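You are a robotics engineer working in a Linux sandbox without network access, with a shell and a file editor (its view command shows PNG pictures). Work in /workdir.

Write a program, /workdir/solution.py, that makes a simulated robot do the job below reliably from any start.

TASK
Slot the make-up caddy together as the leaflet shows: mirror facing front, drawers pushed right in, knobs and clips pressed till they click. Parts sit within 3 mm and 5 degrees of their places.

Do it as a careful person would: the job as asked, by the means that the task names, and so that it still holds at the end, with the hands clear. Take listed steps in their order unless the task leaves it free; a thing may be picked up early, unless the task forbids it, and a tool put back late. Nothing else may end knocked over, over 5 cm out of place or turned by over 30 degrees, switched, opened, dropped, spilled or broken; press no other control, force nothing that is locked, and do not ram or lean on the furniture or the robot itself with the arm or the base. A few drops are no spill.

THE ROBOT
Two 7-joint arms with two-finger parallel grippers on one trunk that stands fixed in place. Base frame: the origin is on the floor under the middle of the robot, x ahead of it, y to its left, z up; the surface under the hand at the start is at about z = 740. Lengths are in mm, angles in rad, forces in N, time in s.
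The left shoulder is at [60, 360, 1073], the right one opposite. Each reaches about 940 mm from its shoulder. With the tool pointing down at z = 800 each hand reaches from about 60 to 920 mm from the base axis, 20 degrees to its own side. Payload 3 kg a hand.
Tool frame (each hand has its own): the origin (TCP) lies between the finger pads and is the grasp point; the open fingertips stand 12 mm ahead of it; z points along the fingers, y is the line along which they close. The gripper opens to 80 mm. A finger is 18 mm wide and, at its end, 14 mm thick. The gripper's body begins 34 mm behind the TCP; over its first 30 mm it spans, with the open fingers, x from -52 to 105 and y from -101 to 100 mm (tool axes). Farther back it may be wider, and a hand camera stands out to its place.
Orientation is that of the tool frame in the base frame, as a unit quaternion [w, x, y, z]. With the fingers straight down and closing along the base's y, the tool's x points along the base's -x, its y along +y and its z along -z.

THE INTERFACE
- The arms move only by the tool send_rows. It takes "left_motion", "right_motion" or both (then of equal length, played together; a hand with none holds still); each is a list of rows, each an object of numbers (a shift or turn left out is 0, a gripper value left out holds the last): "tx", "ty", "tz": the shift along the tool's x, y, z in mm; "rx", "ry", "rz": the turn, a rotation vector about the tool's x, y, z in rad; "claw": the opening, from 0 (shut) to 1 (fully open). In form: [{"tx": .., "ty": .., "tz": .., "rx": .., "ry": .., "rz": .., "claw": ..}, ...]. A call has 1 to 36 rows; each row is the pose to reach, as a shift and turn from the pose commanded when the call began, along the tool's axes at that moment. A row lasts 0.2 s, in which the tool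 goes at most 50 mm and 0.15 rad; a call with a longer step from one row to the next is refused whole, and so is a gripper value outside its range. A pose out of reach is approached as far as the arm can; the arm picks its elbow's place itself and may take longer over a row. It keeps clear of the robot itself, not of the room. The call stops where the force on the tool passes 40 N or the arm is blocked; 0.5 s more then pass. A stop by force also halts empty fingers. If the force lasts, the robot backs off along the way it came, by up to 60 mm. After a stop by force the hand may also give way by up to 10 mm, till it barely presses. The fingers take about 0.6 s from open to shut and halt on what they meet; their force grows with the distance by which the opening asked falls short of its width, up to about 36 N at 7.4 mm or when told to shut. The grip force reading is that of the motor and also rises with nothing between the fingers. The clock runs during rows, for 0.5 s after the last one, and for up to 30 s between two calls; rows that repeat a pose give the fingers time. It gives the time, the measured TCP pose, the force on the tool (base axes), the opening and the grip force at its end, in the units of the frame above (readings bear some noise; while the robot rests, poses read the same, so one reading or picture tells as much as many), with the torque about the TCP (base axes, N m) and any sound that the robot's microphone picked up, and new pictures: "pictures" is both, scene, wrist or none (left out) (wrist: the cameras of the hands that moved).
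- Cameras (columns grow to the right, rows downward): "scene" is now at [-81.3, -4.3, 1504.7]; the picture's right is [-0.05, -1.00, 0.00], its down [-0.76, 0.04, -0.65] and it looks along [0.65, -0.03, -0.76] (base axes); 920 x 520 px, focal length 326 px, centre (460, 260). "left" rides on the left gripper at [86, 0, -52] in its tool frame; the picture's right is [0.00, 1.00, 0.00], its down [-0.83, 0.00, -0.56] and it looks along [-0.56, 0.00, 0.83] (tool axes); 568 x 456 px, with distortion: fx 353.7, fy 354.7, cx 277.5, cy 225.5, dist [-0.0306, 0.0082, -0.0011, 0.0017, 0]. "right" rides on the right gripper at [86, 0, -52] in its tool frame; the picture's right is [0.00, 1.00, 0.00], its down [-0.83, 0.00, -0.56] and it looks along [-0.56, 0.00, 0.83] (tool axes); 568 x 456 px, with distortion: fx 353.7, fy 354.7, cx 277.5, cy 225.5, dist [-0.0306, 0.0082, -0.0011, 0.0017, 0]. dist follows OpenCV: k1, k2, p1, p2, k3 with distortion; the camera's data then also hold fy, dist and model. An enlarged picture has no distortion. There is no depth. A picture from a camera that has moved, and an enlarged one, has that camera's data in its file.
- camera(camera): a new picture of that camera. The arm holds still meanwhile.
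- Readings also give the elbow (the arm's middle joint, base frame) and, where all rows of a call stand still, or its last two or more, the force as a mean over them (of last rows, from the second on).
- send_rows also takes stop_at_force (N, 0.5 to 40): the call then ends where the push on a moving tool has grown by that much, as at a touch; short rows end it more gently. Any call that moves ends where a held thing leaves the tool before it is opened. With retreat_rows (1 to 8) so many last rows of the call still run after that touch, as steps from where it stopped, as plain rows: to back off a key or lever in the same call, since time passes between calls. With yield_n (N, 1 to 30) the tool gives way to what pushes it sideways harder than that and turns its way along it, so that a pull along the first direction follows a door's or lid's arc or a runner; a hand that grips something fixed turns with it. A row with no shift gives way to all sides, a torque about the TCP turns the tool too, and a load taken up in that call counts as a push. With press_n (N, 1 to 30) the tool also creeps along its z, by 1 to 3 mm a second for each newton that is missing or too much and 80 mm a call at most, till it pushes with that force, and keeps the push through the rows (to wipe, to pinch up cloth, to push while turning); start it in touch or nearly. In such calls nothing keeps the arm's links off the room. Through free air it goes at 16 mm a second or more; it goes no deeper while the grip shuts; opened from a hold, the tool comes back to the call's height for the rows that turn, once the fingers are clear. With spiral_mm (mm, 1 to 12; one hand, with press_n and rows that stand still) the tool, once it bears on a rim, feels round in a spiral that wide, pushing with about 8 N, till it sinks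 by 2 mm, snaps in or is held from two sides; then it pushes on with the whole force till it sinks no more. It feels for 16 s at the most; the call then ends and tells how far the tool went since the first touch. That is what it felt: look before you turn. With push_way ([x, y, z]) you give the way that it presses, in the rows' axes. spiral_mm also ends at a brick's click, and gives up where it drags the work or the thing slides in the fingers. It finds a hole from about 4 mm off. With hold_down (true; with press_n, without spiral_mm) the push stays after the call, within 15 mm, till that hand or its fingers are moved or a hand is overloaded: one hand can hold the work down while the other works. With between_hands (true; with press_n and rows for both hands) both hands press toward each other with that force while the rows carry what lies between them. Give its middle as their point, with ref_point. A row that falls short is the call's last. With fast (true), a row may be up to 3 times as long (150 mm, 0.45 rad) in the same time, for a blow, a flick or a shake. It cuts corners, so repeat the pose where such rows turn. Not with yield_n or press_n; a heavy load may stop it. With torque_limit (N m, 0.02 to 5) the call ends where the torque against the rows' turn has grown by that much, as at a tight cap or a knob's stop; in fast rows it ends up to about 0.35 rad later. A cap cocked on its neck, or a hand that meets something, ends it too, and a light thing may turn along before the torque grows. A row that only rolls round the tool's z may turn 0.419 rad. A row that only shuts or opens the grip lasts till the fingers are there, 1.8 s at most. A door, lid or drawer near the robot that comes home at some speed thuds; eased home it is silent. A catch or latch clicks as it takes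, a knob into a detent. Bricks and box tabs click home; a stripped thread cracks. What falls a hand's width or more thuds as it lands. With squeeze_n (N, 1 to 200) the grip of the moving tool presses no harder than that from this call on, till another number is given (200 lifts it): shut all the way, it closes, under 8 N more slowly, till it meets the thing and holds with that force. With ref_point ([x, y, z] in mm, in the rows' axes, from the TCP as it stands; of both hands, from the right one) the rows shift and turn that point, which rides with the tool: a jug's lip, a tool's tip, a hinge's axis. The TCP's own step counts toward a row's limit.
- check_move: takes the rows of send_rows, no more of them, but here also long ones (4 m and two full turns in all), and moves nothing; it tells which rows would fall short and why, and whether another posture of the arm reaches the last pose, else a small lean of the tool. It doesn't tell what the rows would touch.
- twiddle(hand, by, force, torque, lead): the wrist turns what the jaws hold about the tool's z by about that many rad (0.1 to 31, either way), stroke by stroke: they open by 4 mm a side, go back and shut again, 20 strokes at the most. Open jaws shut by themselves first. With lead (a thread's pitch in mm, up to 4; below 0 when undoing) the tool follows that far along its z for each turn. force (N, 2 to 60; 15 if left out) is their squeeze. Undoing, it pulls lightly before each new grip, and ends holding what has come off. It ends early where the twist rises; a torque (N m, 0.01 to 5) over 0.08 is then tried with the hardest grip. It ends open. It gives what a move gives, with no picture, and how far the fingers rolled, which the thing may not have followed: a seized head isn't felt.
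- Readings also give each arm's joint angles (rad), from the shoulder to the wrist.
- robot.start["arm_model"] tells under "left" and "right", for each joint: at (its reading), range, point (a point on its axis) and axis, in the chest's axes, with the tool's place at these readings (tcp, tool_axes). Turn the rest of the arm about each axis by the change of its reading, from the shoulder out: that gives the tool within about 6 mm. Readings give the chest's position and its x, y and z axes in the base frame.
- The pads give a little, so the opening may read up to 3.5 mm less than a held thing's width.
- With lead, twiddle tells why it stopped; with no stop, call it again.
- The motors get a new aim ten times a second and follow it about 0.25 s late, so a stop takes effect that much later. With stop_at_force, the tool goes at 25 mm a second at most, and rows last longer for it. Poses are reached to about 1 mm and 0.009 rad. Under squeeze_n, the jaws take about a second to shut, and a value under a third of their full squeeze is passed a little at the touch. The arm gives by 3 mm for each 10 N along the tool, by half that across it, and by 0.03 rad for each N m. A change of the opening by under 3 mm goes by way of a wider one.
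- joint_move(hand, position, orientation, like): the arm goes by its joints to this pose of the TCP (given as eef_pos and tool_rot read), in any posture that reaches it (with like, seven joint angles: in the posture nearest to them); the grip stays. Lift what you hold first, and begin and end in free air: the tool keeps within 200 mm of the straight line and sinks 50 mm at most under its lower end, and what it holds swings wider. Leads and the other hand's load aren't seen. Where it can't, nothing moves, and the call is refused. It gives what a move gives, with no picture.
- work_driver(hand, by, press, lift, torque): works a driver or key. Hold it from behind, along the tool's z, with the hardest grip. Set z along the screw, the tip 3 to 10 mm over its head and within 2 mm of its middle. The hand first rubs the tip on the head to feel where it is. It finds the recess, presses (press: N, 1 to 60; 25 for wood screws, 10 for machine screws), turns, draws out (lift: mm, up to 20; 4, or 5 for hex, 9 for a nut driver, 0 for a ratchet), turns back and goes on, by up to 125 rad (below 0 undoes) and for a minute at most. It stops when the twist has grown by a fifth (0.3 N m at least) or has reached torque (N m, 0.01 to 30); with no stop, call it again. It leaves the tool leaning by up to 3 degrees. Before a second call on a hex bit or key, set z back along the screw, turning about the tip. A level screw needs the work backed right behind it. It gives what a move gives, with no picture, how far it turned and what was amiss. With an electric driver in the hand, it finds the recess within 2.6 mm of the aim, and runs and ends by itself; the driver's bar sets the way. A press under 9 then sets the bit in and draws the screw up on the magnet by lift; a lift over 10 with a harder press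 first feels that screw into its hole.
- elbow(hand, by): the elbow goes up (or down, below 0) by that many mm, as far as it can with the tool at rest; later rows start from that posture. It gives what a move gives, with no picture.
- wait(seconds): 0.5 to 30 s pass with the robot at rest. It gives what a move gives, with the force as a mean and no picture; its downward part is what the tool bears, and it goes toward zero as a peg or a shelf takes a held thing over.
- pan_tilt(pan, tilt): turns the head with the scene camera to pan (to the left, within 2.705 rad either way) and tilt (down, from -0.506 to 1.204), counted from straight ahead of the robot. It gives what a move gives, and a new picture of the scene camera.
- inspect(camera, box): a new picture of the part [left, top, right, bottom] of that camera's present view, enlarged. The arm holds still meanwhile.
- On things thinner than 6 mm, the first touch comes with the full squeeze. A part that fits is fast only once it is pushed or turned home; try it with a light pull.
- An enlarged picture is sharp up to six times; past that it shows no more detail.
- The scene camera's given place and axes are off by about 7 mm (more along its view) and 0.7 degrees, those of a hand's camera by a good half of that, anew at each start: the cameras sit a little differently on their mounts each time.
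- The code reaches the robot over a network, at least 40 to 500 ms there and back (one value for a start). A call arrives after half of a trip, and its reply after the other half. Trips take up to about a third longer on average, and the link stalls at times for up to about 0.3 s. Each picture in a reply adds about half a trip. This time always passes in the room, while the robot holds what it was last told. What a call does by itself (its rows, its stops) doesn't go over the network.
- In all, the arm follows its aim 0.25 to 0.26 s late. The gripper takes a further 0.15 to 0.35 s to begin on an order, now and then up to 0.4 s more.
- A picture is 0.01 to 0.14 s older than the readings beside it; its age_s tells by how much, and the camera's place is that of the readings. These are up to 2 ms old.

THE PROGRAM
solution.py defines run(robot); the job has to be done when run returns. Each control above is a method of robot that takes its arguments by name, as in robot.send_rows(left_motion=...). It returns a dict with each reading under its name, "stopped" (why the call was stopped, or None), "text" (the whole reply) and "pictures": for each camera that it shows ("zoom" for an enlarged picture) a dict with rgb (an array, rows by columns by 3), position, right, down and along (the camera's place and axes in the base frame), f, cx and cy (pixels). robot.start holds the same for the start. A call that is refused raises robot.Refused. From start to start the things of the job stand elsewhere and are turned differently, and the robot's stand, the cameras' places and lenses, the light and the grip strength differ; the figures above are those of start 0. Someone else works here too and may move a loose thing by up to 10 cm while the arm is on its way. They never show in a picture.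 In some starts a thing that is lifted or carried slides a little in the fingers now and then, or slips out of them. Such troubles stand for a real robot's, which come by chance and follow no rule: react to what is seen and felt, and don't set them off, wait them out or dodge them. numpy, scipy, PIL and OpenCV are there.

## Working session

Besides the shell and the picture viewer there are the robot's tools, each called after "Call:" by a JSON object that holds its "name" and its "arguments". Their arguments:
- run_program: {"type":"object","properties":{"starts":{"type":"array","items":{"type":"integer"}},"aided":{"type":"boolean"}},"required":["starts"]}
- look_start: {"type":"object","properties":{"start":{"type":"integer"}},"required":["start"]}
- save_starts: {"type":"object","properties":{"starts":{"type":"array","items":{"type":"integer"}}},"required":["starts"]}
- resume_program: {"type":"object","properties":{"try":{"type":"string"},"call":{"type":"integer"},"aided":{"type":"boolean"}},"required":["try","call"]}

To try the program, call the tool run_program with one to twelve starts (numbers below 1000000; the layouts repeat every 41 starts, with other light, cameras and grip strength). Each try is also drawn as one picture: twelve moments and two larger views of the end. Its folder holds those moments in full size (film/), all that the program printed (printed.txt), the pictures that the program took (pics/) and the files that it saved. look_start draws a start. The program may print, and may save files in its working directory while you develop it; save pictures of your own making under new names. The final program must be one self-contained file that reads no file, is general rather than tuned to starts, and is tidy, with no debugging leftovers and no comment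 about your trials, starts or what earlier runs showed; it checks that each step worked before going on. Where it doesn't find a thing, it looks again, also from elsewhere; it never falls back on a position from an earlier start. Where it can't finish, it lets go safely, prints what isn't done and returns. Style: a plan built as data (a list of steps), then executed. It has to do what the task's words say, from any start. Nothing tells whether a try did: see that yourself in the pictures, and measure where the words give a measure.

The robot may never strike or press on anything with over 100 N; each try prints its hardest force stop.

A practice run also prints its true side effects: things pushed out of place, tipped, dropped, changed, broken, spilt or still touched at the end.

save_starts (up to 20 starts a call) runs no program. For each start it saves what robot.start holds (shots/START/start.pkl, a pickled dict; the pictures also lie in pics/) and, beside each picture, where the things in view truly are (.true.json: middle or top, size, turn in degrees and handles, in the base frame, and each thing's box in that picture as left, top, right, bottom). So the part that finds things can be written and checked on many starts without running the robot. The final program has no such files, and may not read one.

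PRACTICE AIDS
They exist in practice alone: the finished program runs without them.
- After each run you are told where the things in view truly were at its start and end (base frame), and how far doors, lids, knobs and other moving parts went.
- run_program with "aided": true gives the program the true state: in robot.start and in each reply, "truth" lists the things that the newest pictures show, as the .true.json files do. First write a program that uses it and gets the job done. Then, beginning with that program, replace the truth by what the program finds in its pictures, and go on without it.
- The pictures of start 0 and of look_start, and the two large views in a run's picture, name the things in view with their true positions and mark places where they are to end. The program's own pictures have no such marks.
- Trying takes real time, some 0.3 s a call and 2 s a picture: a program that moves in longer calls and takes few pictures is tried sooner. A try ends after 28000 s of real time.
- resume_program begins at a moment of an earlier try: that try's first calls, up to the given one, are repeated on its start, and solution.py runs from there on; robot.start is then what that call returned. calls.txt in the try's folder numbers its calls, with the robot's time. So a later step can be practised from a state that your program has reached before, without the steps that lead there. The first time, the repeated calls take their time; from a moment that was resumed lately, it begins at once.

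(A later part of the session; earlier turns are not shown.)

```bash
cd /workdir; cat src/80_set.py src/90_plan.py
```

```text
# ---------------------------------------------------------------------- setting a part in

ON_TABLE = np.array([1.5, 1.5, .4, .05, .05, .6])
IN_PLACE = np.array([.5, .5, .1, .7, .7, .3])


@dataclass
class Job:
    """How one part gets to its place. Offsets are (x, y, z and turns) from home, in the caddy's frame."""
    part: str
    hands: tuple
    home: np.ndarray
    grasps: list
    approach: list          # offsets on the way to the last one, at which the part is lined up
    entry: tuple = ()       # offsets from there on to where it is let go, if that is not home
    mates: tuple = ()       # the parts it has to meet, if not just the base
    way: tuple = (0, 0, -1)
    force: float = 8.
    pushes: tuple = ()      # how the fingertips can push it home
    backstop: tuple = ()    # how the other hand backs the back board meanwhile
    clicks: bool = False
    play: tuple = (0, 0, 0)     # how far from home nothing guides it
    shifts: tuple = ()      # grasps by which it can be shifted within that play

    def pose(self, offset):
        """The part's pose in the caddy's frame at that offset."""
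        return frame(*(self.home[:3, 3] + offset[:3]), *offset[3:]) @ frame(*-self.home[:3, 3]) @ self.home

    @property
    def last(self):
        return self.entry[-1] if self.entry else (0, 0, 0)

    def path(self, caddy):
        """The part's poses on its way into the caddy."""
        return [caddy @ self.pose(offset) for offset in (*self.approach, *self.entry, self.last)]


def see_caddy(bench, views):
    """Fits the caddy to the views."""
    base = bench['base']
    base.pose = levelled(base.pose, bench.racks[2, 3] + 12)
    if track(bench.riders(base), ON_TABLE, (6, 6, 1, 1, 1, 6), views, bench.scene) < .5:
        raise Trouble('the caddy is not where it was')


def distrust_grasp(hand):
    """From now on the hand's grasp does not count as one of the job's, so the part is gripped anew."""
    hand.grasp = replace(hand.grasp, pose=inv(hand.load.local))


def sight(bench, hand, job, views):
    """Fits the held part and the caddy to the views. Returns the frame that the part has to be brought to."""
    part, base = hand.load, bench['base']
    mates = [bench[name] for name in job.mates]
    see_caddy(bench, views)
    square_up(hand)
    if track([part], in_hand_spread(part), (4, 1, 4, 1, 4, 1), views, bench.scene, hand.pose) < .45:
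        raise Trouble(f'the {part.name} is not seen in the hand')
    if part.shape.mark is not None and way_round(part, views, bench.scene) < -.5:
        part.local = part.local @ part.shape.flip
        distrust_grasp(hand)
        raise Trouble(f'the {part.name} is held the wrong way round')
    refine([Guess([part], in_hand_spread(part) / 2, hand.pose),
            Guess([b for b in bench.riders(base) if b not in mates], ON_TABLE / 2)]
           + [Guess([mate], IN_PLACE, base.pose @ frame(*bench.jobs[mate.name].home[:3, 3])) for mate in mates],
           views, bench.scene)
    offsets = []
    for mate in mates:
        nearest = mate.shape.skin[part.shape.nearness(place(inv(part.pose) @ mate.pose, mate.shape.skin), 200).argmin()]
        offsets.append(place(mate.pose, nearest) - place(base.pose @ bench.jobs[mate.name].home, nearest))
    return shifted(base.pose, np.mean(offsets, 0)) if mates else base.pose


def post_observer(bench, hand, points, poses):
    """Brings the other hand's camera to where it sees the points across this hand's line of sight, while this
    hand is at the first of the poses. It stays out of the way of all the poses."""
    joints = hand.arm.follow(np.array([[hand.pose, *poses]]), hand.joints[None])[0][0, 1:]
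    stages = [hand.bodies(pose, posture) for pose, posture in zip(poses, joints)]
    middle = points.mean(0)
    own = unit((poses[0] @ hand.camera.mount)[:3, 3] - middle)

    def across(eye):
        return np.linalg.norm(np.cross(unit(eye - middle), own)) + .3 * abs(unit(eye - middle) @ poses[0][:3, 1])

    pose = bench.vantage(hand.other, points, slopes=(22, 35, 48), distances=(290, 380),
                         avoid=sum(stages, hand.bodies()), screens=stages[0], merit=across)
    if pose is None:
        raise Trouble('there is no place to watch from')
    if gap(pose, hand.other.pose)[0] > 5:
        bench.travel(hand.other, pose)
    hand.other.spread(FULL_OPENING)


def both_views(bench, hand, part):
    """Pictures of the part and the caddy by both hands, and a close one of a small part."""
    points = padded(np.vstack([part.points, bench['base'].points]), 8)
    views = [hand.picture(points), hand.other.picture(points)]
    if part.shape.size < 50:
        views.append(hand.other.picture(padded(part.points, 45)))
    return views


def reach_for(bench, hand, part, touching, way, later):
    """Brings the shut fingers to 12 mm short of the part. Returns the pose, in its frame, at which they touch it."""
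    touch = best_grasp(bench, hand, part, touching, [part.pose, later])[1]
    if not touch:
        raise NoWay(f'there is no room to push on the {part.name}')
    pose = part.pose @ touch.pose
    pose = shifted(pose, -way * ((FINGER.skin * [1, 0, 1] - [0, 0, TIP]) @ (way @ pose[:3, :3])).max())
    start = shifted(pose, -12 * way)
    bench.travel(hand, backed(start, 40))
    hand.spread(0)
    hand.line(start, pace=10)
    return inv(part.pose) @ pose


def draw_back(hand, way):
    hand.line(shifted(hand.pose, -10 * way), pace=4)
    hand.line(backed(hand.aimed, 60))


def feed(hand, goal, way, beyond, force):
    """Takes a part along its way to the goal, aiming so far beyond it. Where it rubs, the hand goes on from
    where the part has led it."""
    for _ in range(5):
        before = hand.pose
        ran = hand.line(shifted(goal, beyond * way), pace=2, stop_at_force=force)
        missing = (goal - hand.pose)[:3, 3] @ way
        if ran or missing < 2 or (hand.pose - before)[:3, 3] @ way < 2:
            return
        goal = shifted(hand.pose, missing * way)


def press_till_click(hand, way):
    """Presses harder, and rocks the part a little, until a click is heard. Tells whether it was."""
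    give = .15 + .15 * (way @ hand.pose[:3, 2]) ** 2        # mm for each N
    pressed, pivot = shifted(hand.pose, 24 * give * way), frame(*place(hand.load.local, hand.load.shape.middle))
    for angle in (0, 2.5, -2.5, 5, -5):
        if hand.load.clicked or not hand.line(pressed @ pivot @ frame(ry=angle) @ inv(pivot), pace=1.5):
            break
    return hand.load.clicked


def enter(bench, hand, job, tool, way):
    """Takes the lined-up part in. Tells whether it got there; if not, it is drawn out again."""
    beyond = 0 if any(job.last) else job.force * (.5 if job.backstop else .3)
    passed = [hand.aimed]
    for pose in map(tool, job.entry[:-1]):
        if not any(hand.line(pose, pace=2, stop_at_force=force) for force in (job.force, 3)):
            break
        passed.append(pose)
    else:
        feed(hand, tool(job.last), way, beyond, job.force)
    missing = (tool(job.last) - hand.pose)[:3, 3]
    arrived = np.linalg.norm(missing - way * min(missing @ way, 0)) < 3
    if job.clicks:
        arrived = hand.load.clicked or arrived and (press_till_click(hand, way) or bool(job.pushes))
    if arrived:
        hand.ease()
    else:
        hand.line(*passed[::-1], pace=4)
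    return arrived


def set_in(bench, hand, job):
    """Brings the held part to where it is let go."""
    part, base, back_board = hand.load, bench['base'], bench['back board']
    target, lined_up = base.pose, job.approach[-1]

    def tool(offset):
        return target @ job.pose(offset) @ inv(part.local)

    bench.travel(hand, tool(job.approach[0]))
    watched = np.vstack([place(target @ job.pose(offset), thinned(part.shape.skin, count))
                         for offset, count in ((lined_up, 200), (job.last, 100))])
    for attempt in range(3):
        post_observer(bench, hand, watched, [tool(lined_up), tool(job.last), backed(tool(job.last), 70)])
        if not attempt and len(job.approach) > 1:
            target = sight(bench, hand, job, both_views(bench, hand, part))
            hand.line(*map(tool, job.approach), pace=5, stop_at_force=6)
        target = sight(bench, hand, job, both_views(bench, hand, part))
        way = target[:3, :3] @ job.way
        if job.backstop:
            touch = reach_for(bench, hand.other, back_board, job.backstop, -way, back_board.pose)
            hand.other.line(shifted(back_board.pose @ touch, -3 * way), pace=1, stop_at_force=2)
        hand.trim(tool(lined_up))
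        arrived = enter(bench, hand, job, tool, way)
        if job.backstop:
            draw_back(hand.other, -way)
        if arrived:
            if job.backstop:
                base.pose = shifted(base.pose, way * ((hand.pose - tool(job.last))[:3, 3] @ way))
            return
    hand.line(*map(tool, job.approach[::-1]), pace=5, stop_at_force=6)
    distrust_grasp(hand)
    raise Trouble(f'the {part.name} does not go in')


def push_home(bench, hand, job):
    """Pushes a part the rest of its way with the fingertips."""
    part, caddy = bench[job.part], bench['base'].pose
    way = caddy[:3, :3] @ job.way
    home = shifted(part.pose, way * ((caddy @ job.home - part.pose)[:3, 3] @ way))
    touch = reach_for(bench, hand, part, job.pushes, way, home)
    hand.working_on = part
    hand.line(shifted(home @ touch, (2 + .3 * job.force * abs(way[2])) * way), pace=2, stop_at_force=job.force)
    part.pose = home
    draw_back(hand, way)
    hand.spread(FULL_OPENING)


def shift_home(bench, hand, job):
    """Lifts a part that stands free a little, and puts it down on its place."""
    part, base = bench[job.part], bench['base']
    grip(bench, hand, part, job.shifts, [part.pose])
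    goal = base.pose @ job.home @ inv(part.local)
    hand.line(raised(hand.aimed, 3), raised(goal, 3), pace=2)
    hand.trim(raised(goal, 3))
    hand.line(goal, pace=1, stop_at_force=4)
    let_go(hand, base)
    hand.spread(FULL_OPENING)


def misplacement(bench, part, views):
    """How far (mm, degrees) the views show a part in the caddy to be from its home."""
    job, base = bench.jobs[part.name], bench['base']
    if part.seated and not any(job.play):
        part.local = job.home
    spread = np.r_[.5 + 2 * np.abs(job.way) + job.play, .7, .7, .7]
    anchor = frame(*part.middle) @ frame(rz=heading(base.pose))
    support = track([part], spread, (5, 5, 2, 4, 4, 4), views, bench.scene, anchor)
    middle = frame(*part.shape.middle)
    return gap(job.home @ middle, part.local @ middle) if support > .5 else (np.inf, np.inf)


def check(bench, hand, job):
    """Makes sure that a part sits in its place, and helps it there if it is short of it."""
    part = bench[job.part]
    for tolerance in (2, 2, 2.4, 2.8):
        with hand.reserved():
            post_observer(bench, hand, part.points, [hand.pose])
        views = both_views(bench, hand, part)
        see_caddy(bench, views)
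        distance, angle = misplacement(bench, part, views)
        if (part.clicked and distance < 4) if job.clicks else (distance < tolerance and angle < 4):
            print(f'{part.name}: {distance:.1f} mm and {angle:.1f} degrees from its place')
            part.local, part.seated = part.local if any(job.play) else job.home, True
            return
        if np.isinf(distance):
            break
        with suppress(NoWay):
            (shift_home if job.shifts else push_home)(bench, hand, job)
    if part.seated and part.shape not in FITTINGS:
        part.local = job.home
        raise Lasting(f'the {part.name} no longer sits right')
    part.lose()
    raise Trouble(f'the {part.name} does not sit right')


def adopt(bench, job, within):
    """Counts a loose part to the caddy if it is no farther than that from its home, on its way in."""
    part, home = bench[job.part], bench['base'].pose @ job.home
    shape, way = part.shape, bench['base'].pose[:3, :3] @ job.way
    short = np.clip((place(home, shape.middle) - part.middle) @ way, 0, within)
    seen = inv(shifted(home, -short * way)) @ part.pose
    marked = shape.mark is None or shape is CUP or np.linalg.norm((place(seen, shape.mark[:, :3]) - shape.mark[:, :3]).mean(0)) < 5
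    if shape.nearness(place(seen, shape.skin), 5).max() < 3 and marked:
        part.parent, part.pose = bench['base'], shifted(home, -short * way)


def mount(bench, job):
    """Fetches a part, sets it in and checks it. Called again, it goes on from how things stand."""
    part, base = bench[job.part], bench['base']
    if not part.parent and (not job.clicks or part.clicked):
        adopt(bench, job, 2)
    if not part.parent and job.pushes and not job.clicks and np.isinf(merit(bench, job)[0]):
        adopt(bench, job, 50)
    if part.parent is base:
        hand = getattr(bench, job.hands[0])
        bench.look(hand, part.points)
    else:
        hand = fetch(bench, job)
        with hand.reserved():
            set_in(bench, hand, job)
            let_go(hand, base)
            hand.spread(FULL_OPENING)
    check(bench, hand, job)


def look_over(bench):
    """Looks at the finished caddy from several sides, and sees to every part that is not in its place."""
    views = bench.look_round(np.vstack([body.points for body in bench.riders(bench['base'])]), 10, 340)
    if len(views) < 2:
        raise Trouble('there is no place to look from')
    see_caddy(bench, views)
    doubtful = []
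    for job in bench.jobs.values():
        part = bench[job.part]
        before = part.local
        distance, angle = misplacement(bench, part, views)
        part.local = before
        built_in = np.isinf(distance) and part.seated and part.shape not in FITTINGS
        if part.parent is not bench['base'] or (distance > 2.5 or angle > 4) and not built_in:
            doubtful.append(job)
    for job in doubtful:
        mount(bench, job)


# ---------------------------------------------------------------------- the plan

LEFT, RIGHT = ('left',), ('right',)
SIDES = {'right': 1, 'left': -1}
POST_WALLS, SIDE_WALLS = ('right post wall', 'left post wall'), ('right side wall', 'left side wall')
POST_GRASPS = grips([(20, 0, 150)], (0, 10, -10))
TILTS, LEANS = (0, 15, -15, 30, -30, 45, -45), (0, 3, -3)


def post_wall_job(side):
    return Job(f'{side} post wall', LEFT, frame(48.5 * SIDES[side], rz=90), POST_GRASPS,
               [(0, 0, 110), (0, 0, 12)], pushes=touches([(20, 0, 160.5)], (0,), yaw=90))


def side_wall_job(side):
    return Job(f'{side} side wall', LEFT, frame(113.5 * SIDES[side], rz=90),
               grips([(38, 0, 75), (47, 0, 75)], (30, 20)),
               [(0, 0, 110), (0, 0, 12)], pushes=touches([(40, 0, 84)], (30, 20)))


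def back_board_job():
    return Job('back board', RIGHT, frame(y=47),
               grips([(x, 0, 82) for x in (0, 12, -12, 70, -70)], TILTS, turns=(0, 180), leans=LEANS)
               + grips([(x, 0, 86.5) for x in (0, 70, -70)], (0,), turns=(0, 180), leans=LEANS, cost=3.5),
               [(0, 0, 180), (0, 0, 93)], mates=POST_WALLS + SIDE_WALLS, force=12,
               pushes=touches([(12, 0, 84), (-12, 0, 84)], (0,)))


def pocket_front_job(side):
    out = SIDES[side]
    return Job(f'{side} pocket front', LEFT, frame(87.5 * out, -46, rz=90 - 90 * out), grips([(10.5, 0, 48)], (0,)),
               [(3 * out, 0, 110), (3 * out, 0, 55)], [(.3 * out, 0, 55), (0, 0, 4.5)],
               pushes=touches([(11, 0, 44)], (0,)))


def divider_job(side):
    out = SIDES[side]
    return Job(f'{side} divider', LEFT, frame(87.5 * out, rz=90 - 90 * out), grips([(1.5, 0, 64)], (20,)),
               [(3 * out, 0, 175), (3 * out, 0, 73)], [(.3 * out, 0, 73), (0, 0, 0)],
               pushes=touches([(0, 0, 64)], (20,)))


def shelf_job():
    return Job('shelf', RIGHT, frame(0, -3.3, 44),
               grips([(-20.5, -34.75, z) for z in (8, 13.5)], (3,), 25.5, turns=(0, 180)), [(0, -42, 78, 0, 20)],
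               [(0, -42, 24, 0, 20), (0, -42, 20), (0, -42, .7), (0, -36, .7)], POST_WALLS, (0, 1, 0), 8,
               touches([(0, -47.5, 2.5)], (-60, -50), yaw=90))


def window_board_job():
    return Job('window board', RIGHT, frame(0, -7, 89), grips([(0, -39.9, z) for z in (9, 13.5)], (0, 10, -10), 21.75),
               [(0, 0, 100, 0, 20), (0, 0, 31, 0, 20), (0, 0, 28), (0, 0, 11)], mates=POST_WALLS,
               pushes=touches([(0, -39.9, 5)], (0,)))


def drawer_job(which, floor, headroom):
    lift = headroom / 2
    return Job(f'{which} drawer', RIGHT, frame(0, -5.5, floor),
               grips([(x, -27, 33) for x in (43.25, -43.25)], (-30, -20, -38), 3.5, yaw=90),
               [(0, -125, 30), (0, -114, lift)], [(0, -42, lift)], POST_WALLS, (0, 1, 0), 8,
               touches([(x, -50, 24) for x in (0, 27, -27)], (-50, -40, -60), yaw=90))


def knob_job(which, floor):
    level = floor + 18.5
    return Job(f'{which} knob', RIGHT, frame(0, -55.5, level, rx=90),
               KNOB_GRASPS,
               [(0, -40, 0), (0, -14, 0)], mates=(f'{which} drawer',), way=(0, 1, 0), force=20,
               backstop=touches([(0, 2.5, level)], (50, 40, 60), yaw=90), clicks=True)


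def mirror_job():
    return Job('mirror', LEFT, frame(0, 20, 112),
               grips([(0, 0, 73)], TILTS, 6, leans=LEANS) + grips([(0, 0, 77.5)], TILTS, 6, leans=LEANS, cost=3.5),
               [(0, 0, 70), (0, 0, 28)], mates=POST_WALLS, pushes=touches([(0, 0, 74)], (0,)))


def clip_job(side):
    return Job(f'{side} clip', RIGHT + LEFT, frame(48.5 * SIDES[side], 20, 151.8, rz=90),
               CLIP_GRASPS,
               [(0, 0, 50), (0, 0, 16)], mates=(f'{side} post wall',), force=20,
               pushes=touches([(0, -4 * SIDES[side], 12.5)], (0,), yaw=90), clicks=True)


def cup_job():
    return Job('cup', LEFT, frame(-81, 23.5), grips([(-7, 0, 100.5)], (-25, -35, -17), 38, turns=(0, 180)),
               [(-5, 0, 180), (-3.5, .5, 97)], [(-3.5, .5, 55), (0, 0, 20), (0, 0, 0)], force=5, play=(2, 1, 0),
               shifts=grips([(-7, 0, 100.5), (-12, 0, 102), (-17, 0, 103)], (-25, -35, -17), 38, turns=(0, 180)))


PLAN = [
    ('find the parts', survey),
    ('right post wall', mount, post_wall_job('right')),
    ('clear the site', clear_site, False),
    ('turn the base to the hands', turn_caddy, 'right post wall', POST_GRASPS),
    ('left post wall', mount, post_wall_job('left')),
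    ('clear round the caddy', clear_site, True),
    ('right side wall', mount, side_wall_job('right')),
    ('left side wall', mount, side_wall_job('left')),
    ('back board', mount, back_board_job()),
    ('right pocket front', mount, pocket_front_job('right')),
    ('left pocket front', mount, pocket_front_job('left')),
    ('right divider', mount, divider_job('right')),
    ('left divider', mount, divider_job('left')),
    ('clear round the caddy again', clear_site, True),
    ('shelf', mount, shelf_job()),
    ('window board', mount, window_board_job()),
    ('lower drawer', mount, drawer_job('lower', 0, 1.8)),
    ('upper drawer', mount, drawer_job('upper', 49, 3)),
    ('lower knob', mount, knob_job('lower', 0)),
    ('upper knob', mount, knob_job('upper', 49)),
    ('mirror', mount, mirror_job()),
    ('right clip', mount, clip_job('right')),
    ('left clip', mount, clip_job('left')),
    ('cup', mount, cup_job()),
    ('look it over', look_over),
]
JOBS = [step[2] for step in PLAN if step[1] is mount]
PATIENCE = 14       # troubles that one step may run into


def back_off(bench, hand):
    """Draws a hand back from whatever it is at, if there is room behind it, and brings its elbow up."""
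    poses = np.array([hand.pose, backed(hand.pose, 30)])
    (joints,), (awkward,) = hand.arm.follow(poses[None], hand.joints[None])
    here, there = hand.clearance(poses, joints, bench.obstacles(hand), 10)
    if there > here - 2 and np.isfinite(awkward[1]):
        hand.line(poses[1], pace=5, stop_at_force=8)
    if abs(hand.joints[2]) > .7:
        hand.call('elbow', hand=hand.name, by=100)


def regroup(bench, label):
    """Gets the hands clear after a trouble, and looks where the caddy and any lost things are."""
    for hand in bench.hands:
        if not bench.parked(hand):
            back_off(bench, hand)
    for hand in bench.hands:
        bench.park(hand)
    if label == PLAN[0][0]:
        return
    base = bench['base']
    view = base.known and bench.look_with_either(base.points, distances=(320,))
    if not view or track(bench.riders(base), ON_TABLE, (6, 6, 1, 1, 1, 6), [view], bench.scene) < .5:
        bench.locate([base], (base.pose if base.known else base.last_seen)[:3, 3])
    for body in bench.things.values():
        if body.local is None:
            bench.locate([body], body.last_seen[:3, 3])
            if body.name != label:
                adopt(bench, bench.jobs[body.name], 2)
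            for other in loose_things(bench):
                if other is not body and np.linalg.norm(other.middle - body.middle) < body.shape.size / 2 + 80:
                    view = bench.look_with_either(other.points)
                    if view and not recheck(bench, other, [view]):
                        bench.locate([other], other.middle)
    for hand in bench.hands:
        if hand.load and hand.load.name != label:
            lay_down(bench, hand)


def persist(bench, label, action, *arguments):
    """Carries out one step of the plan, starting it anew after a trouble. Tells whether it is done."""
    patience = PATIENCE
    while patience > 0:
        try:
            if patience < PATIENCE:
                regroup(bench, label)
            action(bench, *arguments)
            return True
        except Exception as trouble:
            print(f'{label}: {trouble}.')
            patience -= 5 if isinstance(trouble, Lasting) else 1
    return False


def lower(_, hand):
    """Leaves the load on whatever is under it."""
    hand.line(raised(hand.pose, TABLE_LEVEL - hand.pose[2, 3]), pace=4, stop_at_force=4)
    let_go(hand, None)


def withdraw(bench):
    """Lays down whatever a hand still holds, and takes the hands out of the way."""
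    for hand, step in itertools.product(bench.hands, (lay_down, lower, Bench.park)):
        try:
            if hand.load or step is Bench.park:
                step(bench, hand)
        except Exception as trouble:
            print(f'{hand.name} hand: {trouble}.')


def run(robot):
    bench = Bench(robot, JOBS)
    for index, step in enumerate(PLAN):
        if not persist(bench, *step):
            print('Not done: ' + '; '.join(label for label, *_ in PLAN[index:]) + '.')
            break
    else:
        print('The caddy is assembled.')
    withdraw(bench)
```

```bash
cd /workdir; cat runs/033_start45/printed.txt | tail -30; cat dev/wrap.py; cat dev/build.py
```

```text
DEV DROP [ 355. -332.  819.]
lies [ 345.34 -334.97  741.66   72.16   64.63   64.68]
DEV DROP [319. 105. 820.]
lies [327.3  103.07 741.61  59.69 -82.45 -82.39]
DEV DROP [ 379. -259.  821.]
lies [ 386.78 -280.85  741.68  -89.64   -9.79    9.77]
back board: 0.8 mm and 0.7 degrees from its place
The caddy is assembled.


# ===== development wrapper =====
import os, pickle, time, traceback, copy, base64, zlib, sys
np.set_printoptions(precision=2, suppress=True, linewidth=170)
class Dev:
    n = 0; calls = 0; clock = 0.; truth = {}; f = None; quiet = 0; bench = None; t0 = time.time(); keep = True; gave_up = 0
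def log(*a):
    if Dev.f is None: Dev.f = open('log.txt', 'w')
    print(*a, file=Dev.f, flush=True)
def say(*a): log(*a); print(*a)
def overlay(view, bodies, scene):
    im = np.clip(view.rgb[..., ::-1] * 1.2, 0, 255).astype(np.uint8); k = 1.5
    im = cv2.resize(im, None, fx=k, fy=k, interpolation=cv2.INTER_CUBIC)
    P, D = view.edges_of(bodies, scene) if bodies else ([], [])
    if len(P):
        px, d, n = view.across(P, D); off, cl = view.nearest_edge(px, n, 1.5)
        ok = (cl > .3) & (abs(off) < 2.5 * np.hypot(.4, .15 * view.focal / d))
        for p, o in zip(px, ok): cv2.circle(im, tuple(np.int32(((p + .5) * k - .5) * 16)), 14, (0, 255, 0) if o else (0, 0, 255), -1, cv2.LINE_AA, 4)
    return np.ascontiguousarray(im[::-1, ::-1]) if view.pose[2, 1] > 0 else im
SHAPES = {id(v): k for k, v in list(globals().items()) if isinstance(v, Shape)}
SHAPES.update({id(r[1]): f'RACKS[{i}][1]' for i, r in enumerate(RACKS)})
def pack(b): return (b.name, SHAPES.get(id(b.shape)) or ((b.shape.solids[0].centres, b.shape.solids[0].radii) if isinstance(b.shape.solids[0], Balls) else None), b.pose)
def packview(v): return dict(png=cv2.imencode('.webp', v.rgb, [cv2.IMWRITE_WEBP_QUALITY, 97])[1], f=v.focal, c=v.centre, pose=v.pose, screens=[pack(b) for b in v.screens], cast=v.cast)
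_init = View.__init__
def _vinit(self, picture, pose, screens=(), cast=(0, 0)): _init(self, picture, pose, screens, cast); self.cast = cast
View.__init__ = _vinit
_fit, _seek = fit, seek
def fit(guesses, views, scene):
    Dev.n += 1; tag = f'f{Dev.n:03d}'
    pickle.dump(dict(views=[packview(v) for v in views], scene=[pack(b) for b in scene], guesses=[([pack(b) for b in g.bodies], g.spread, g.anchor) for g in guesses]), open(tag + '.pkl', 'wb'))
    t = time.time(); r = _fit(guesses, views, scene)
    log(f'  {tag} {time.time() - t:.1f}s', *[f'| {g.bodies[0].name} {g.step} sup {g.support:.2f} n {g.seen}' for g in guesses])
    ims = [overlay(v, sum((g.bodies for g in guesses), []), scene) for v in views]
    cv2.imwrite(tag + '.jpg', np.hstack([cv2.resize(i, (i.shape[1] * 684 // i.shape[0], 684)) for i in ims]), [1, 88])
    return r
_track = track
def track(bodies, spread, widening, views, scene, anchor=None):
    global fit
    Dev.n += 1; tag = f'f{Dev.n:03d}'; P0 = bodies[0].pose; M0 = bodies[0].middle
    pickle.dump(dict(views=[packview(v) for v in views], scene=[pack(b) for b in scene], guesses=[([pack(b) for b in bodies], spread, anchor)]), open(tag + '.pkl', 'wb'))
    t = time.time(); logged, fit = fit, _fit
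    try: r = _track(bodies, spread, widening, views, scene, anchor)
    finally: fit = logged
    A = frame(*M0) if anchor is None else anchor
    log(f'  {tag} {time.time() - t:.1f}s track {bodies[0].name} {untwist(inv(A) @ bodies[0].pose @ inv(P0) @ A)} sup {r:.2f}')
    ims = [overlay(v, bodies, scene) for v in views]
    cv2.imwrite(tag + '.jpg', np.hstack([cv2.resize(i, (i.shape[1] * 684 // i.shape[0], 684)) for i in ims]), [1, 88])
    return r
def seek(group, views, others, spot, radius, inside, hint=None):
    Dev.n += 1; tag = f'f{Dev.n:03d}'
    pickle.dump(dict(views=[packview(v) for v in views], scene=[pack(b) for b in others], find=(group[0].name, SHAPES[id(group[0].shape)]), riders=[(b.name, SHAPES[id(b.shape)], b.local) for b in group[1:]], spot=spot, radius=radius, hint=hint, racks=Dev.bench.racks), open(tag + '.pkl', 'wb'))
    t = time.time(); q, pose = _seek(group, views, others, spot, radius, inside, hint)
    log(f'  {tag} {time.time() - t:.1f}s seek {group[0].name} views {len(views)} r {radius:.0f} q {q:.2f}', None if pose is None else untwist(pose))
    b = [] if pose is None else [Body('x', group[0].shape, pose)]
    ims = [overlay(v, b, b + others) for v in views]
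    cv2.imwrite(tag + '.jpg', np.hstack([cv2.resize(i, (i.shape[1] * 684 // i.shape[0], 684)) for i in ims]), [1, 88])
    return q, pose
_mc = mark_contrast
def mark_contrast(view, body, scene):
    r = _mc(view, body, scene)
    if r is not None: log(f'  mark {body.name} {r:.2f}', untwist(body.pose))
    return r
_meeting = meeting
def meeting(bench, giver, grasps, later):
    t = time.time(); Dev.quiet += 1
    try: r = _meeting(bench, giver, grasps, later)
    finally: Dev.quiet -= 1
    log(f'  meeting {time.time() - t:.1f}s {len(grasps)} grasps', r and (untwist(r[0]), untwist(r[1].pose))); return r
def logged(name, quiet=False):
    f = globals()[name]
    def g(*a, **k):
        t = time.time(); log(f'  > {name}', *[getattr(x, 'name', None) or getattr(x, 'part', '') for x in a[1:] if not isinstance(x, np.ndarray)]); r = f(*a, **k); log(f'  < {name} {time.time() - t:.0f}s', getattr(r, 'name', r)); return r
    globals()[name] = g
for _n in ('hand_over', 'pick_up', 'set_aside', 'lay_down', 'shift_home', 'push_home', 'make_room', 'drag', 'free_up'): logged(_n)
_regroup = regroup
def regroup(bench, label):
    log('  > regroup')
    try: _regroup(bench, label)
    except Exception as e: log('TROUBLE in regroup', e if isinstance(e, Trouble) else traceback.format_exc()); raise
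    log('  < regroup')
class Tap:
    def __init__(s, robot): s._r = robot; s.start = robot.start; s.Refused = robot.Refused
    def __getattr__(s, name):
        def call(**kw):
            try: r = getattr(s._r, name)(**kw); Dev.calls += 1
            except s.Refused as e: log('REFUSED', name, kw.get('hand'), np.array(kw.get('position', 0)), np.array(kw.get('like', 0)), str(e)[:200]); raise
            tr = r.get('truth'); tr = tr.get('things') if isinstance(tr, dict) else tr
            if tr: Dev.truth = tr
            if 'clock' in r: Dev.clock = r['clock']
            h = kw.get('hand') or ('left' if 'left_motion' in kw else 'right' if 'right_motion' in kw else None)
            if h:
                rows = kw.get(h + '_motion') or [{}]; opt = {k: v for k, v in kw.items() if not k.endswith('_motion') and k not in ('hand', 'position', 'orientation', 'like')}
                last = np.array([rows[-1].get(k, 0) for k in ('tx', 'ty', 'tz')])
                extra = [l for l in r['text'].split('\n') if (':' not in l[:22] or 'ound' in l) and 'joints allow' not in l and l != r['stopped']] + [f'{k}={v}' for k, v in r.items() if not k.startswith(('left', 'right', 'chest', 'head')) and not k.startswith('stop') and k not in ('clock', 'text', 'pictures', 'truth')]
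                log(f'#{Dev.calls} {Dev.clock:.1f} {h[0]} {name[:5]} n{len(rows)} {last.round(1)}', rows[-1].get('claw', ''), opt or '', '->', np.array(r[h + '_eef_pos']), 'F', np.array(r[h + '_wrist_force']), 'T', np.array(r[h + '_torque']), 'w', r[h + '_grip_width'], ('STOP ' + r['stopped'].replace('the force on the tool changed by as much as was asked', 'force').split('; the commanded')[0]) if r['stopped'] else '', ' '.join(extra)[:300])
            return r
        return call
_line, _jump = Hand.line, Hand.jump
def watch(h, q, q0):
    b = Dev.bench; dev = abs(q - h.joints).max()
    wall = h.clearance(h.pose[None], h.joints[None], b.surroundings[1:2], 60)[0] if b.surroundings else 99
    if dev > Dev.dev or wall < 8: log(f'   posture {h.name[0]} dev {dev:.2f} wall {wall:.0f} from', q0, 'want', q, 'got', h.joints)
def line(h, *poses, **k):
    if due(h):
        _line(h, h.aimed @ twist(untwist(inv(h.aimed) @ poses[0]) * Dev.dice.random())); drop(h)
    q0, p0 = h.joints, h.pose; r = _line(h, *poses, **k)
    q = h.arm.follow(np.array([[p0, *between(p0, h.pose, 25)]]), q0[None])[0][0, -1]; watch(h, q, q0); return r
def jump(h, pose, q):
    if due(h):
        q = h.joints + (q - h.joints) * Dev.dice.random(); _jump(h, h.arm.forward(q[None])[0][0], q); drop(h)
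    q0 = h.joints
    try: _jump(h, pose, q)
    finally: watch(h, q, q0)
Hand.line, Hand.jump, Dev.dev = line, jump, .2
_binit = Bench.__init__
def _bench(self, robot, jobs): _binit(self, robot, jobs); Dev.bench = self
Bench.__init__ = _bench
_ls = least_squares
def least_squares(*a, **k):
    r = _ls(*a, **k); log('  ls', r.x, 'rms', np.std(r.fun[:-18]) * .4); return r
def state_of(b):
    par = lambda p: None if p is None else p.name
    return dict(things=[(n, SHAPES[id(t.shape)], t.local, par(t.parent)) for n, t in b.things.items()], racks=b.racks, calls=Dev.calls,
                cams={c.name: (c.mount, c.cast, c.focal, c.centre, c.size) for c in (b.left.camera, b.right.camera, b.head)},
                loads={h.name: h.load and h.load.name for h in (b.left, b.right)}, arms={h.name: h.arm.__dict__ for h in (b.left, b.right)})
def restore(b, st):
    hands = {'left': b.left, 'right': b.right}
    b.things = {n: Body(n, eval(s), l) for n, s, l, p in st['things']}
    for n, s, l, p in st['things']: b[n].parent = hands.get(p) or b.things.get(p); b[n].seated = b[n].clicked = p == 'base'
    set_racks(b, st['racks'])
    b.head = Camera.__new__(Camera); b.head.name, b.head.robot = 'scene', b.robot
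    for c in (b.left.camera, b.right.camera, b.head): c.mount, c.cast, c.focal, c.centre, c.size = st['cams'][c.name]
    for n, h in hands.items(): h.load = b.things.get(st['loads'][n])
    Dev.calls = st['calls']
_rate = best_grasp
def best_grasp(bench, hand, part, *a):
    t = time.time(); m, g = _rate(bench, hand, part, *a)
    if not Dev.quiet and sys._getframe(1).f_code.co_name != 'moves': log(f'  grasp {time.time() - t:.1f}s {m:.1f}', hand.name, part.name, g and f'{g.pose[:3, 3]} z {g.pose[:3, 2]} x {g.pose[:3, 0]} turn {g.turn} lean {g.lean}')
    return m, g
_mis = misplacement
def misplacement(bench, part, views):
    H = bench.jobs[part.name].home; r = _mis(bench, part, views); log('  PLACED', part.name, untwist(frame(*-H[:3, 3]) @ part.local @ inv(H) @ frame(*H[:3, 3])), np.array(r)); return r
_sight = sight
def sight(bench, hand, job, views):
    r = _sight(bench, hand, job, views); log('  sight: mates off', untwist(inv(bench['base'].pose) @ r)[:3], 'in hand', untwist(hand.load.local @ hand.grasp.pose)); return r
DROPS = {}      # part name -> number of the carrying move in which the fingers open
NDROPS = 0; DROPPABLE = ()
def plan_drops(start):
    dice = Dev.dice = np.random.default_rng(int(abs(sum(start['left_eef_pos']) * 1000 + sum(start['right_eef_pos']) * 77)) + NDROPS)
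    for name in dice.choice(DROPPABLE, NDROPS, replace=False) if NDROPS else (): DROPS[str(name)] = int(dice.integers(1, 6))
    if DROPS: say('drops planned', DROPS)
def due(h):
    if h.load and h.load.name in DROPS and Dev.label == h.load.name and Dev.carrying:
        DROPS[h.load.name] -= 1
        return DROPS[h.load.name] <= 0
def drop(h):
    part = h.load; DROPS.pop(part.name); say('DEV DROP', part.name, 'from', part.middle.round())
    h.spread(FULL_OPENING); h.call('wait', seconds=1); h.load = None; part.lose()
    raise Trouble('dev drop')
_set_in, _post = set_in, post_observer
def set_in(bench, hand, job):
    Dev.carrying = True
    try: return _set_in(bench, hand, job)
    finally: Dev.carrying = False
def post_observer(bench, hand, *a):
    if hand.load and hand.load.name in DROPS: drop(hand)
    return _post(bench, hand, *a)
Dev.carrying, Dev.label = False, None
KEEP_GOING = True
_persist = persist
def persist(bench, label, action, *a):
    ok = _persist(bench, label, action, *a)
    if not ok and KEEP_GOING and label != 'find the parts':
        say('GAVE UP', label); Dev.gave_up += 1
        for b in bench.things.values():
            if b.local is None: b.local = frame(2000, 0, 0)
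        withdraw(bench)
        return Dev.gave_up < 3 and 'wall' not in label and 'turn' not in label
    return ok
RESUME = None; STOP = None; HOOK = None
_run = run
def run(robot):
    if RESUME:
        st = pickle.loads(zlib.decompress(base64.b64decode(RESUME))); start = dict(robot.start)
        start.update(arm_model=st['arm_model'], pictures={h: dict(position=[0, 0, 0], along=[0, 0, 1], down=[0, 1, 0], f=1, cx=0, cy=0, rgb=np.zeros((2, 2, 3))) for h in ('left', 'right')})
        if 'left_eef_pos' not in start: start.update({k: v for k, v in robot.wait(seconds=.5).items() if k != 'pictures'})
        tap = Tap(robot); tap.start = start
    else: tap = Tap(robot)
    plan_drops(tap.start)
    def wrapped(k, label, action):
        def go(bench, *a):
            if RESUME and k == FIRST and not bench.things: restore(bench, st)
            if k and not os.path.exists(f'state{k:02d}.pkl'):
                pickle.dump(dict(state_of(bench), k=k, arm_model=tap.start['arm_model']), open(f'state{k:02d}.pkl', 'wb'))
            Dev.label = label; log(f'== step {k} {label} calls {Dev.calls} clock {Dev.clock:.0f} real {time.time() - Dev.t0:.0f}')
            try: return action(bench, *a)
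            except Exception as e:
                log('TROUBLE', e if isinstance(e, Trouble) else traceback.format_exc())
                raise
        return go
    PLAN[:] = [(s[0], wrapped(k, s[0], s[1]), *s[2:]) for k, s in enumerate(PLAN)][FIRST if RESUME else 0:STOP]
    if HOOK: PLAN.append(('hook', wrapped(STOP or 99, 'hook', HOOK)))
    try: _run(tap)
    except Exception: say(traceback.format_exc())
    log(f'end clock {Dev.clock:.0f} real {time.time() - Dev.t0:.0f} calls {Dev.calls} rss {__import__("resource").getrusage(0).ru_maxrss // 1024} cpu {time.process_time():.0f}')
    b = Dev.bench
    for t in b.scene: log(t.name, getattr(t.parent, 'name', None), untwist(t.local))
import glob,sys,argparse,zlib,base64,pickle
a=argparse.ArgumentParser(); a.add_argument('--final',action='store_true'); a.add_argument('--resume'); a.add_argument('--stop',type=int); a.add_argument('--hook'); a.add_argument('--first',type=int); a.add_argument('--set',default=''); a=a.parse_args()
s=''.join(open(f).read() for f in sorted(glob.glob('/workdir/src/[0-9]*.py')))
if not a.final:
    s+=open('/workdir/dev/wrap.py').read()
    if a.resume:
        r,k=a.resume.split(':'); raw=open(glob.glob(f'/workdir/runs/{r}*/state{int(k):02d}.pkl')[0],'rb').read()
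        s+=f'RESUME = {base64.b64encode(zlib.compress(raw))!r}\n'; s+=f'FIRST = {a.first or int(k)}\n'; print('resume at call',pickle.loads(raw)['calls'])
    s+=a.set+'\n'
    if a.stop: s+=f'STOP = {a.stop}\n'
    if a.hook: s+=open(f'/workdir/dev/{a.hook}').read()+'\nHOOK = hook\n'
compile(s,'solution.py','exec'); open('/workdir/solution.py','w').write(s); print(s.count('\n'),'lines')
```

```bash
cd /workdir; cp -r src src_bak_0450; python dev/build.py --set "NDROPS = 2; DROPPABLE = [j.part for j in JOBS]"; df -h . | tail -1; free -m | head -2
```

```text
2918 lines
/dev/vda        252G  8.4G   73G  11% /
               total        used        free      shared  buff/cache   available
Mem:            3987         363        3638          13         218        3623
```

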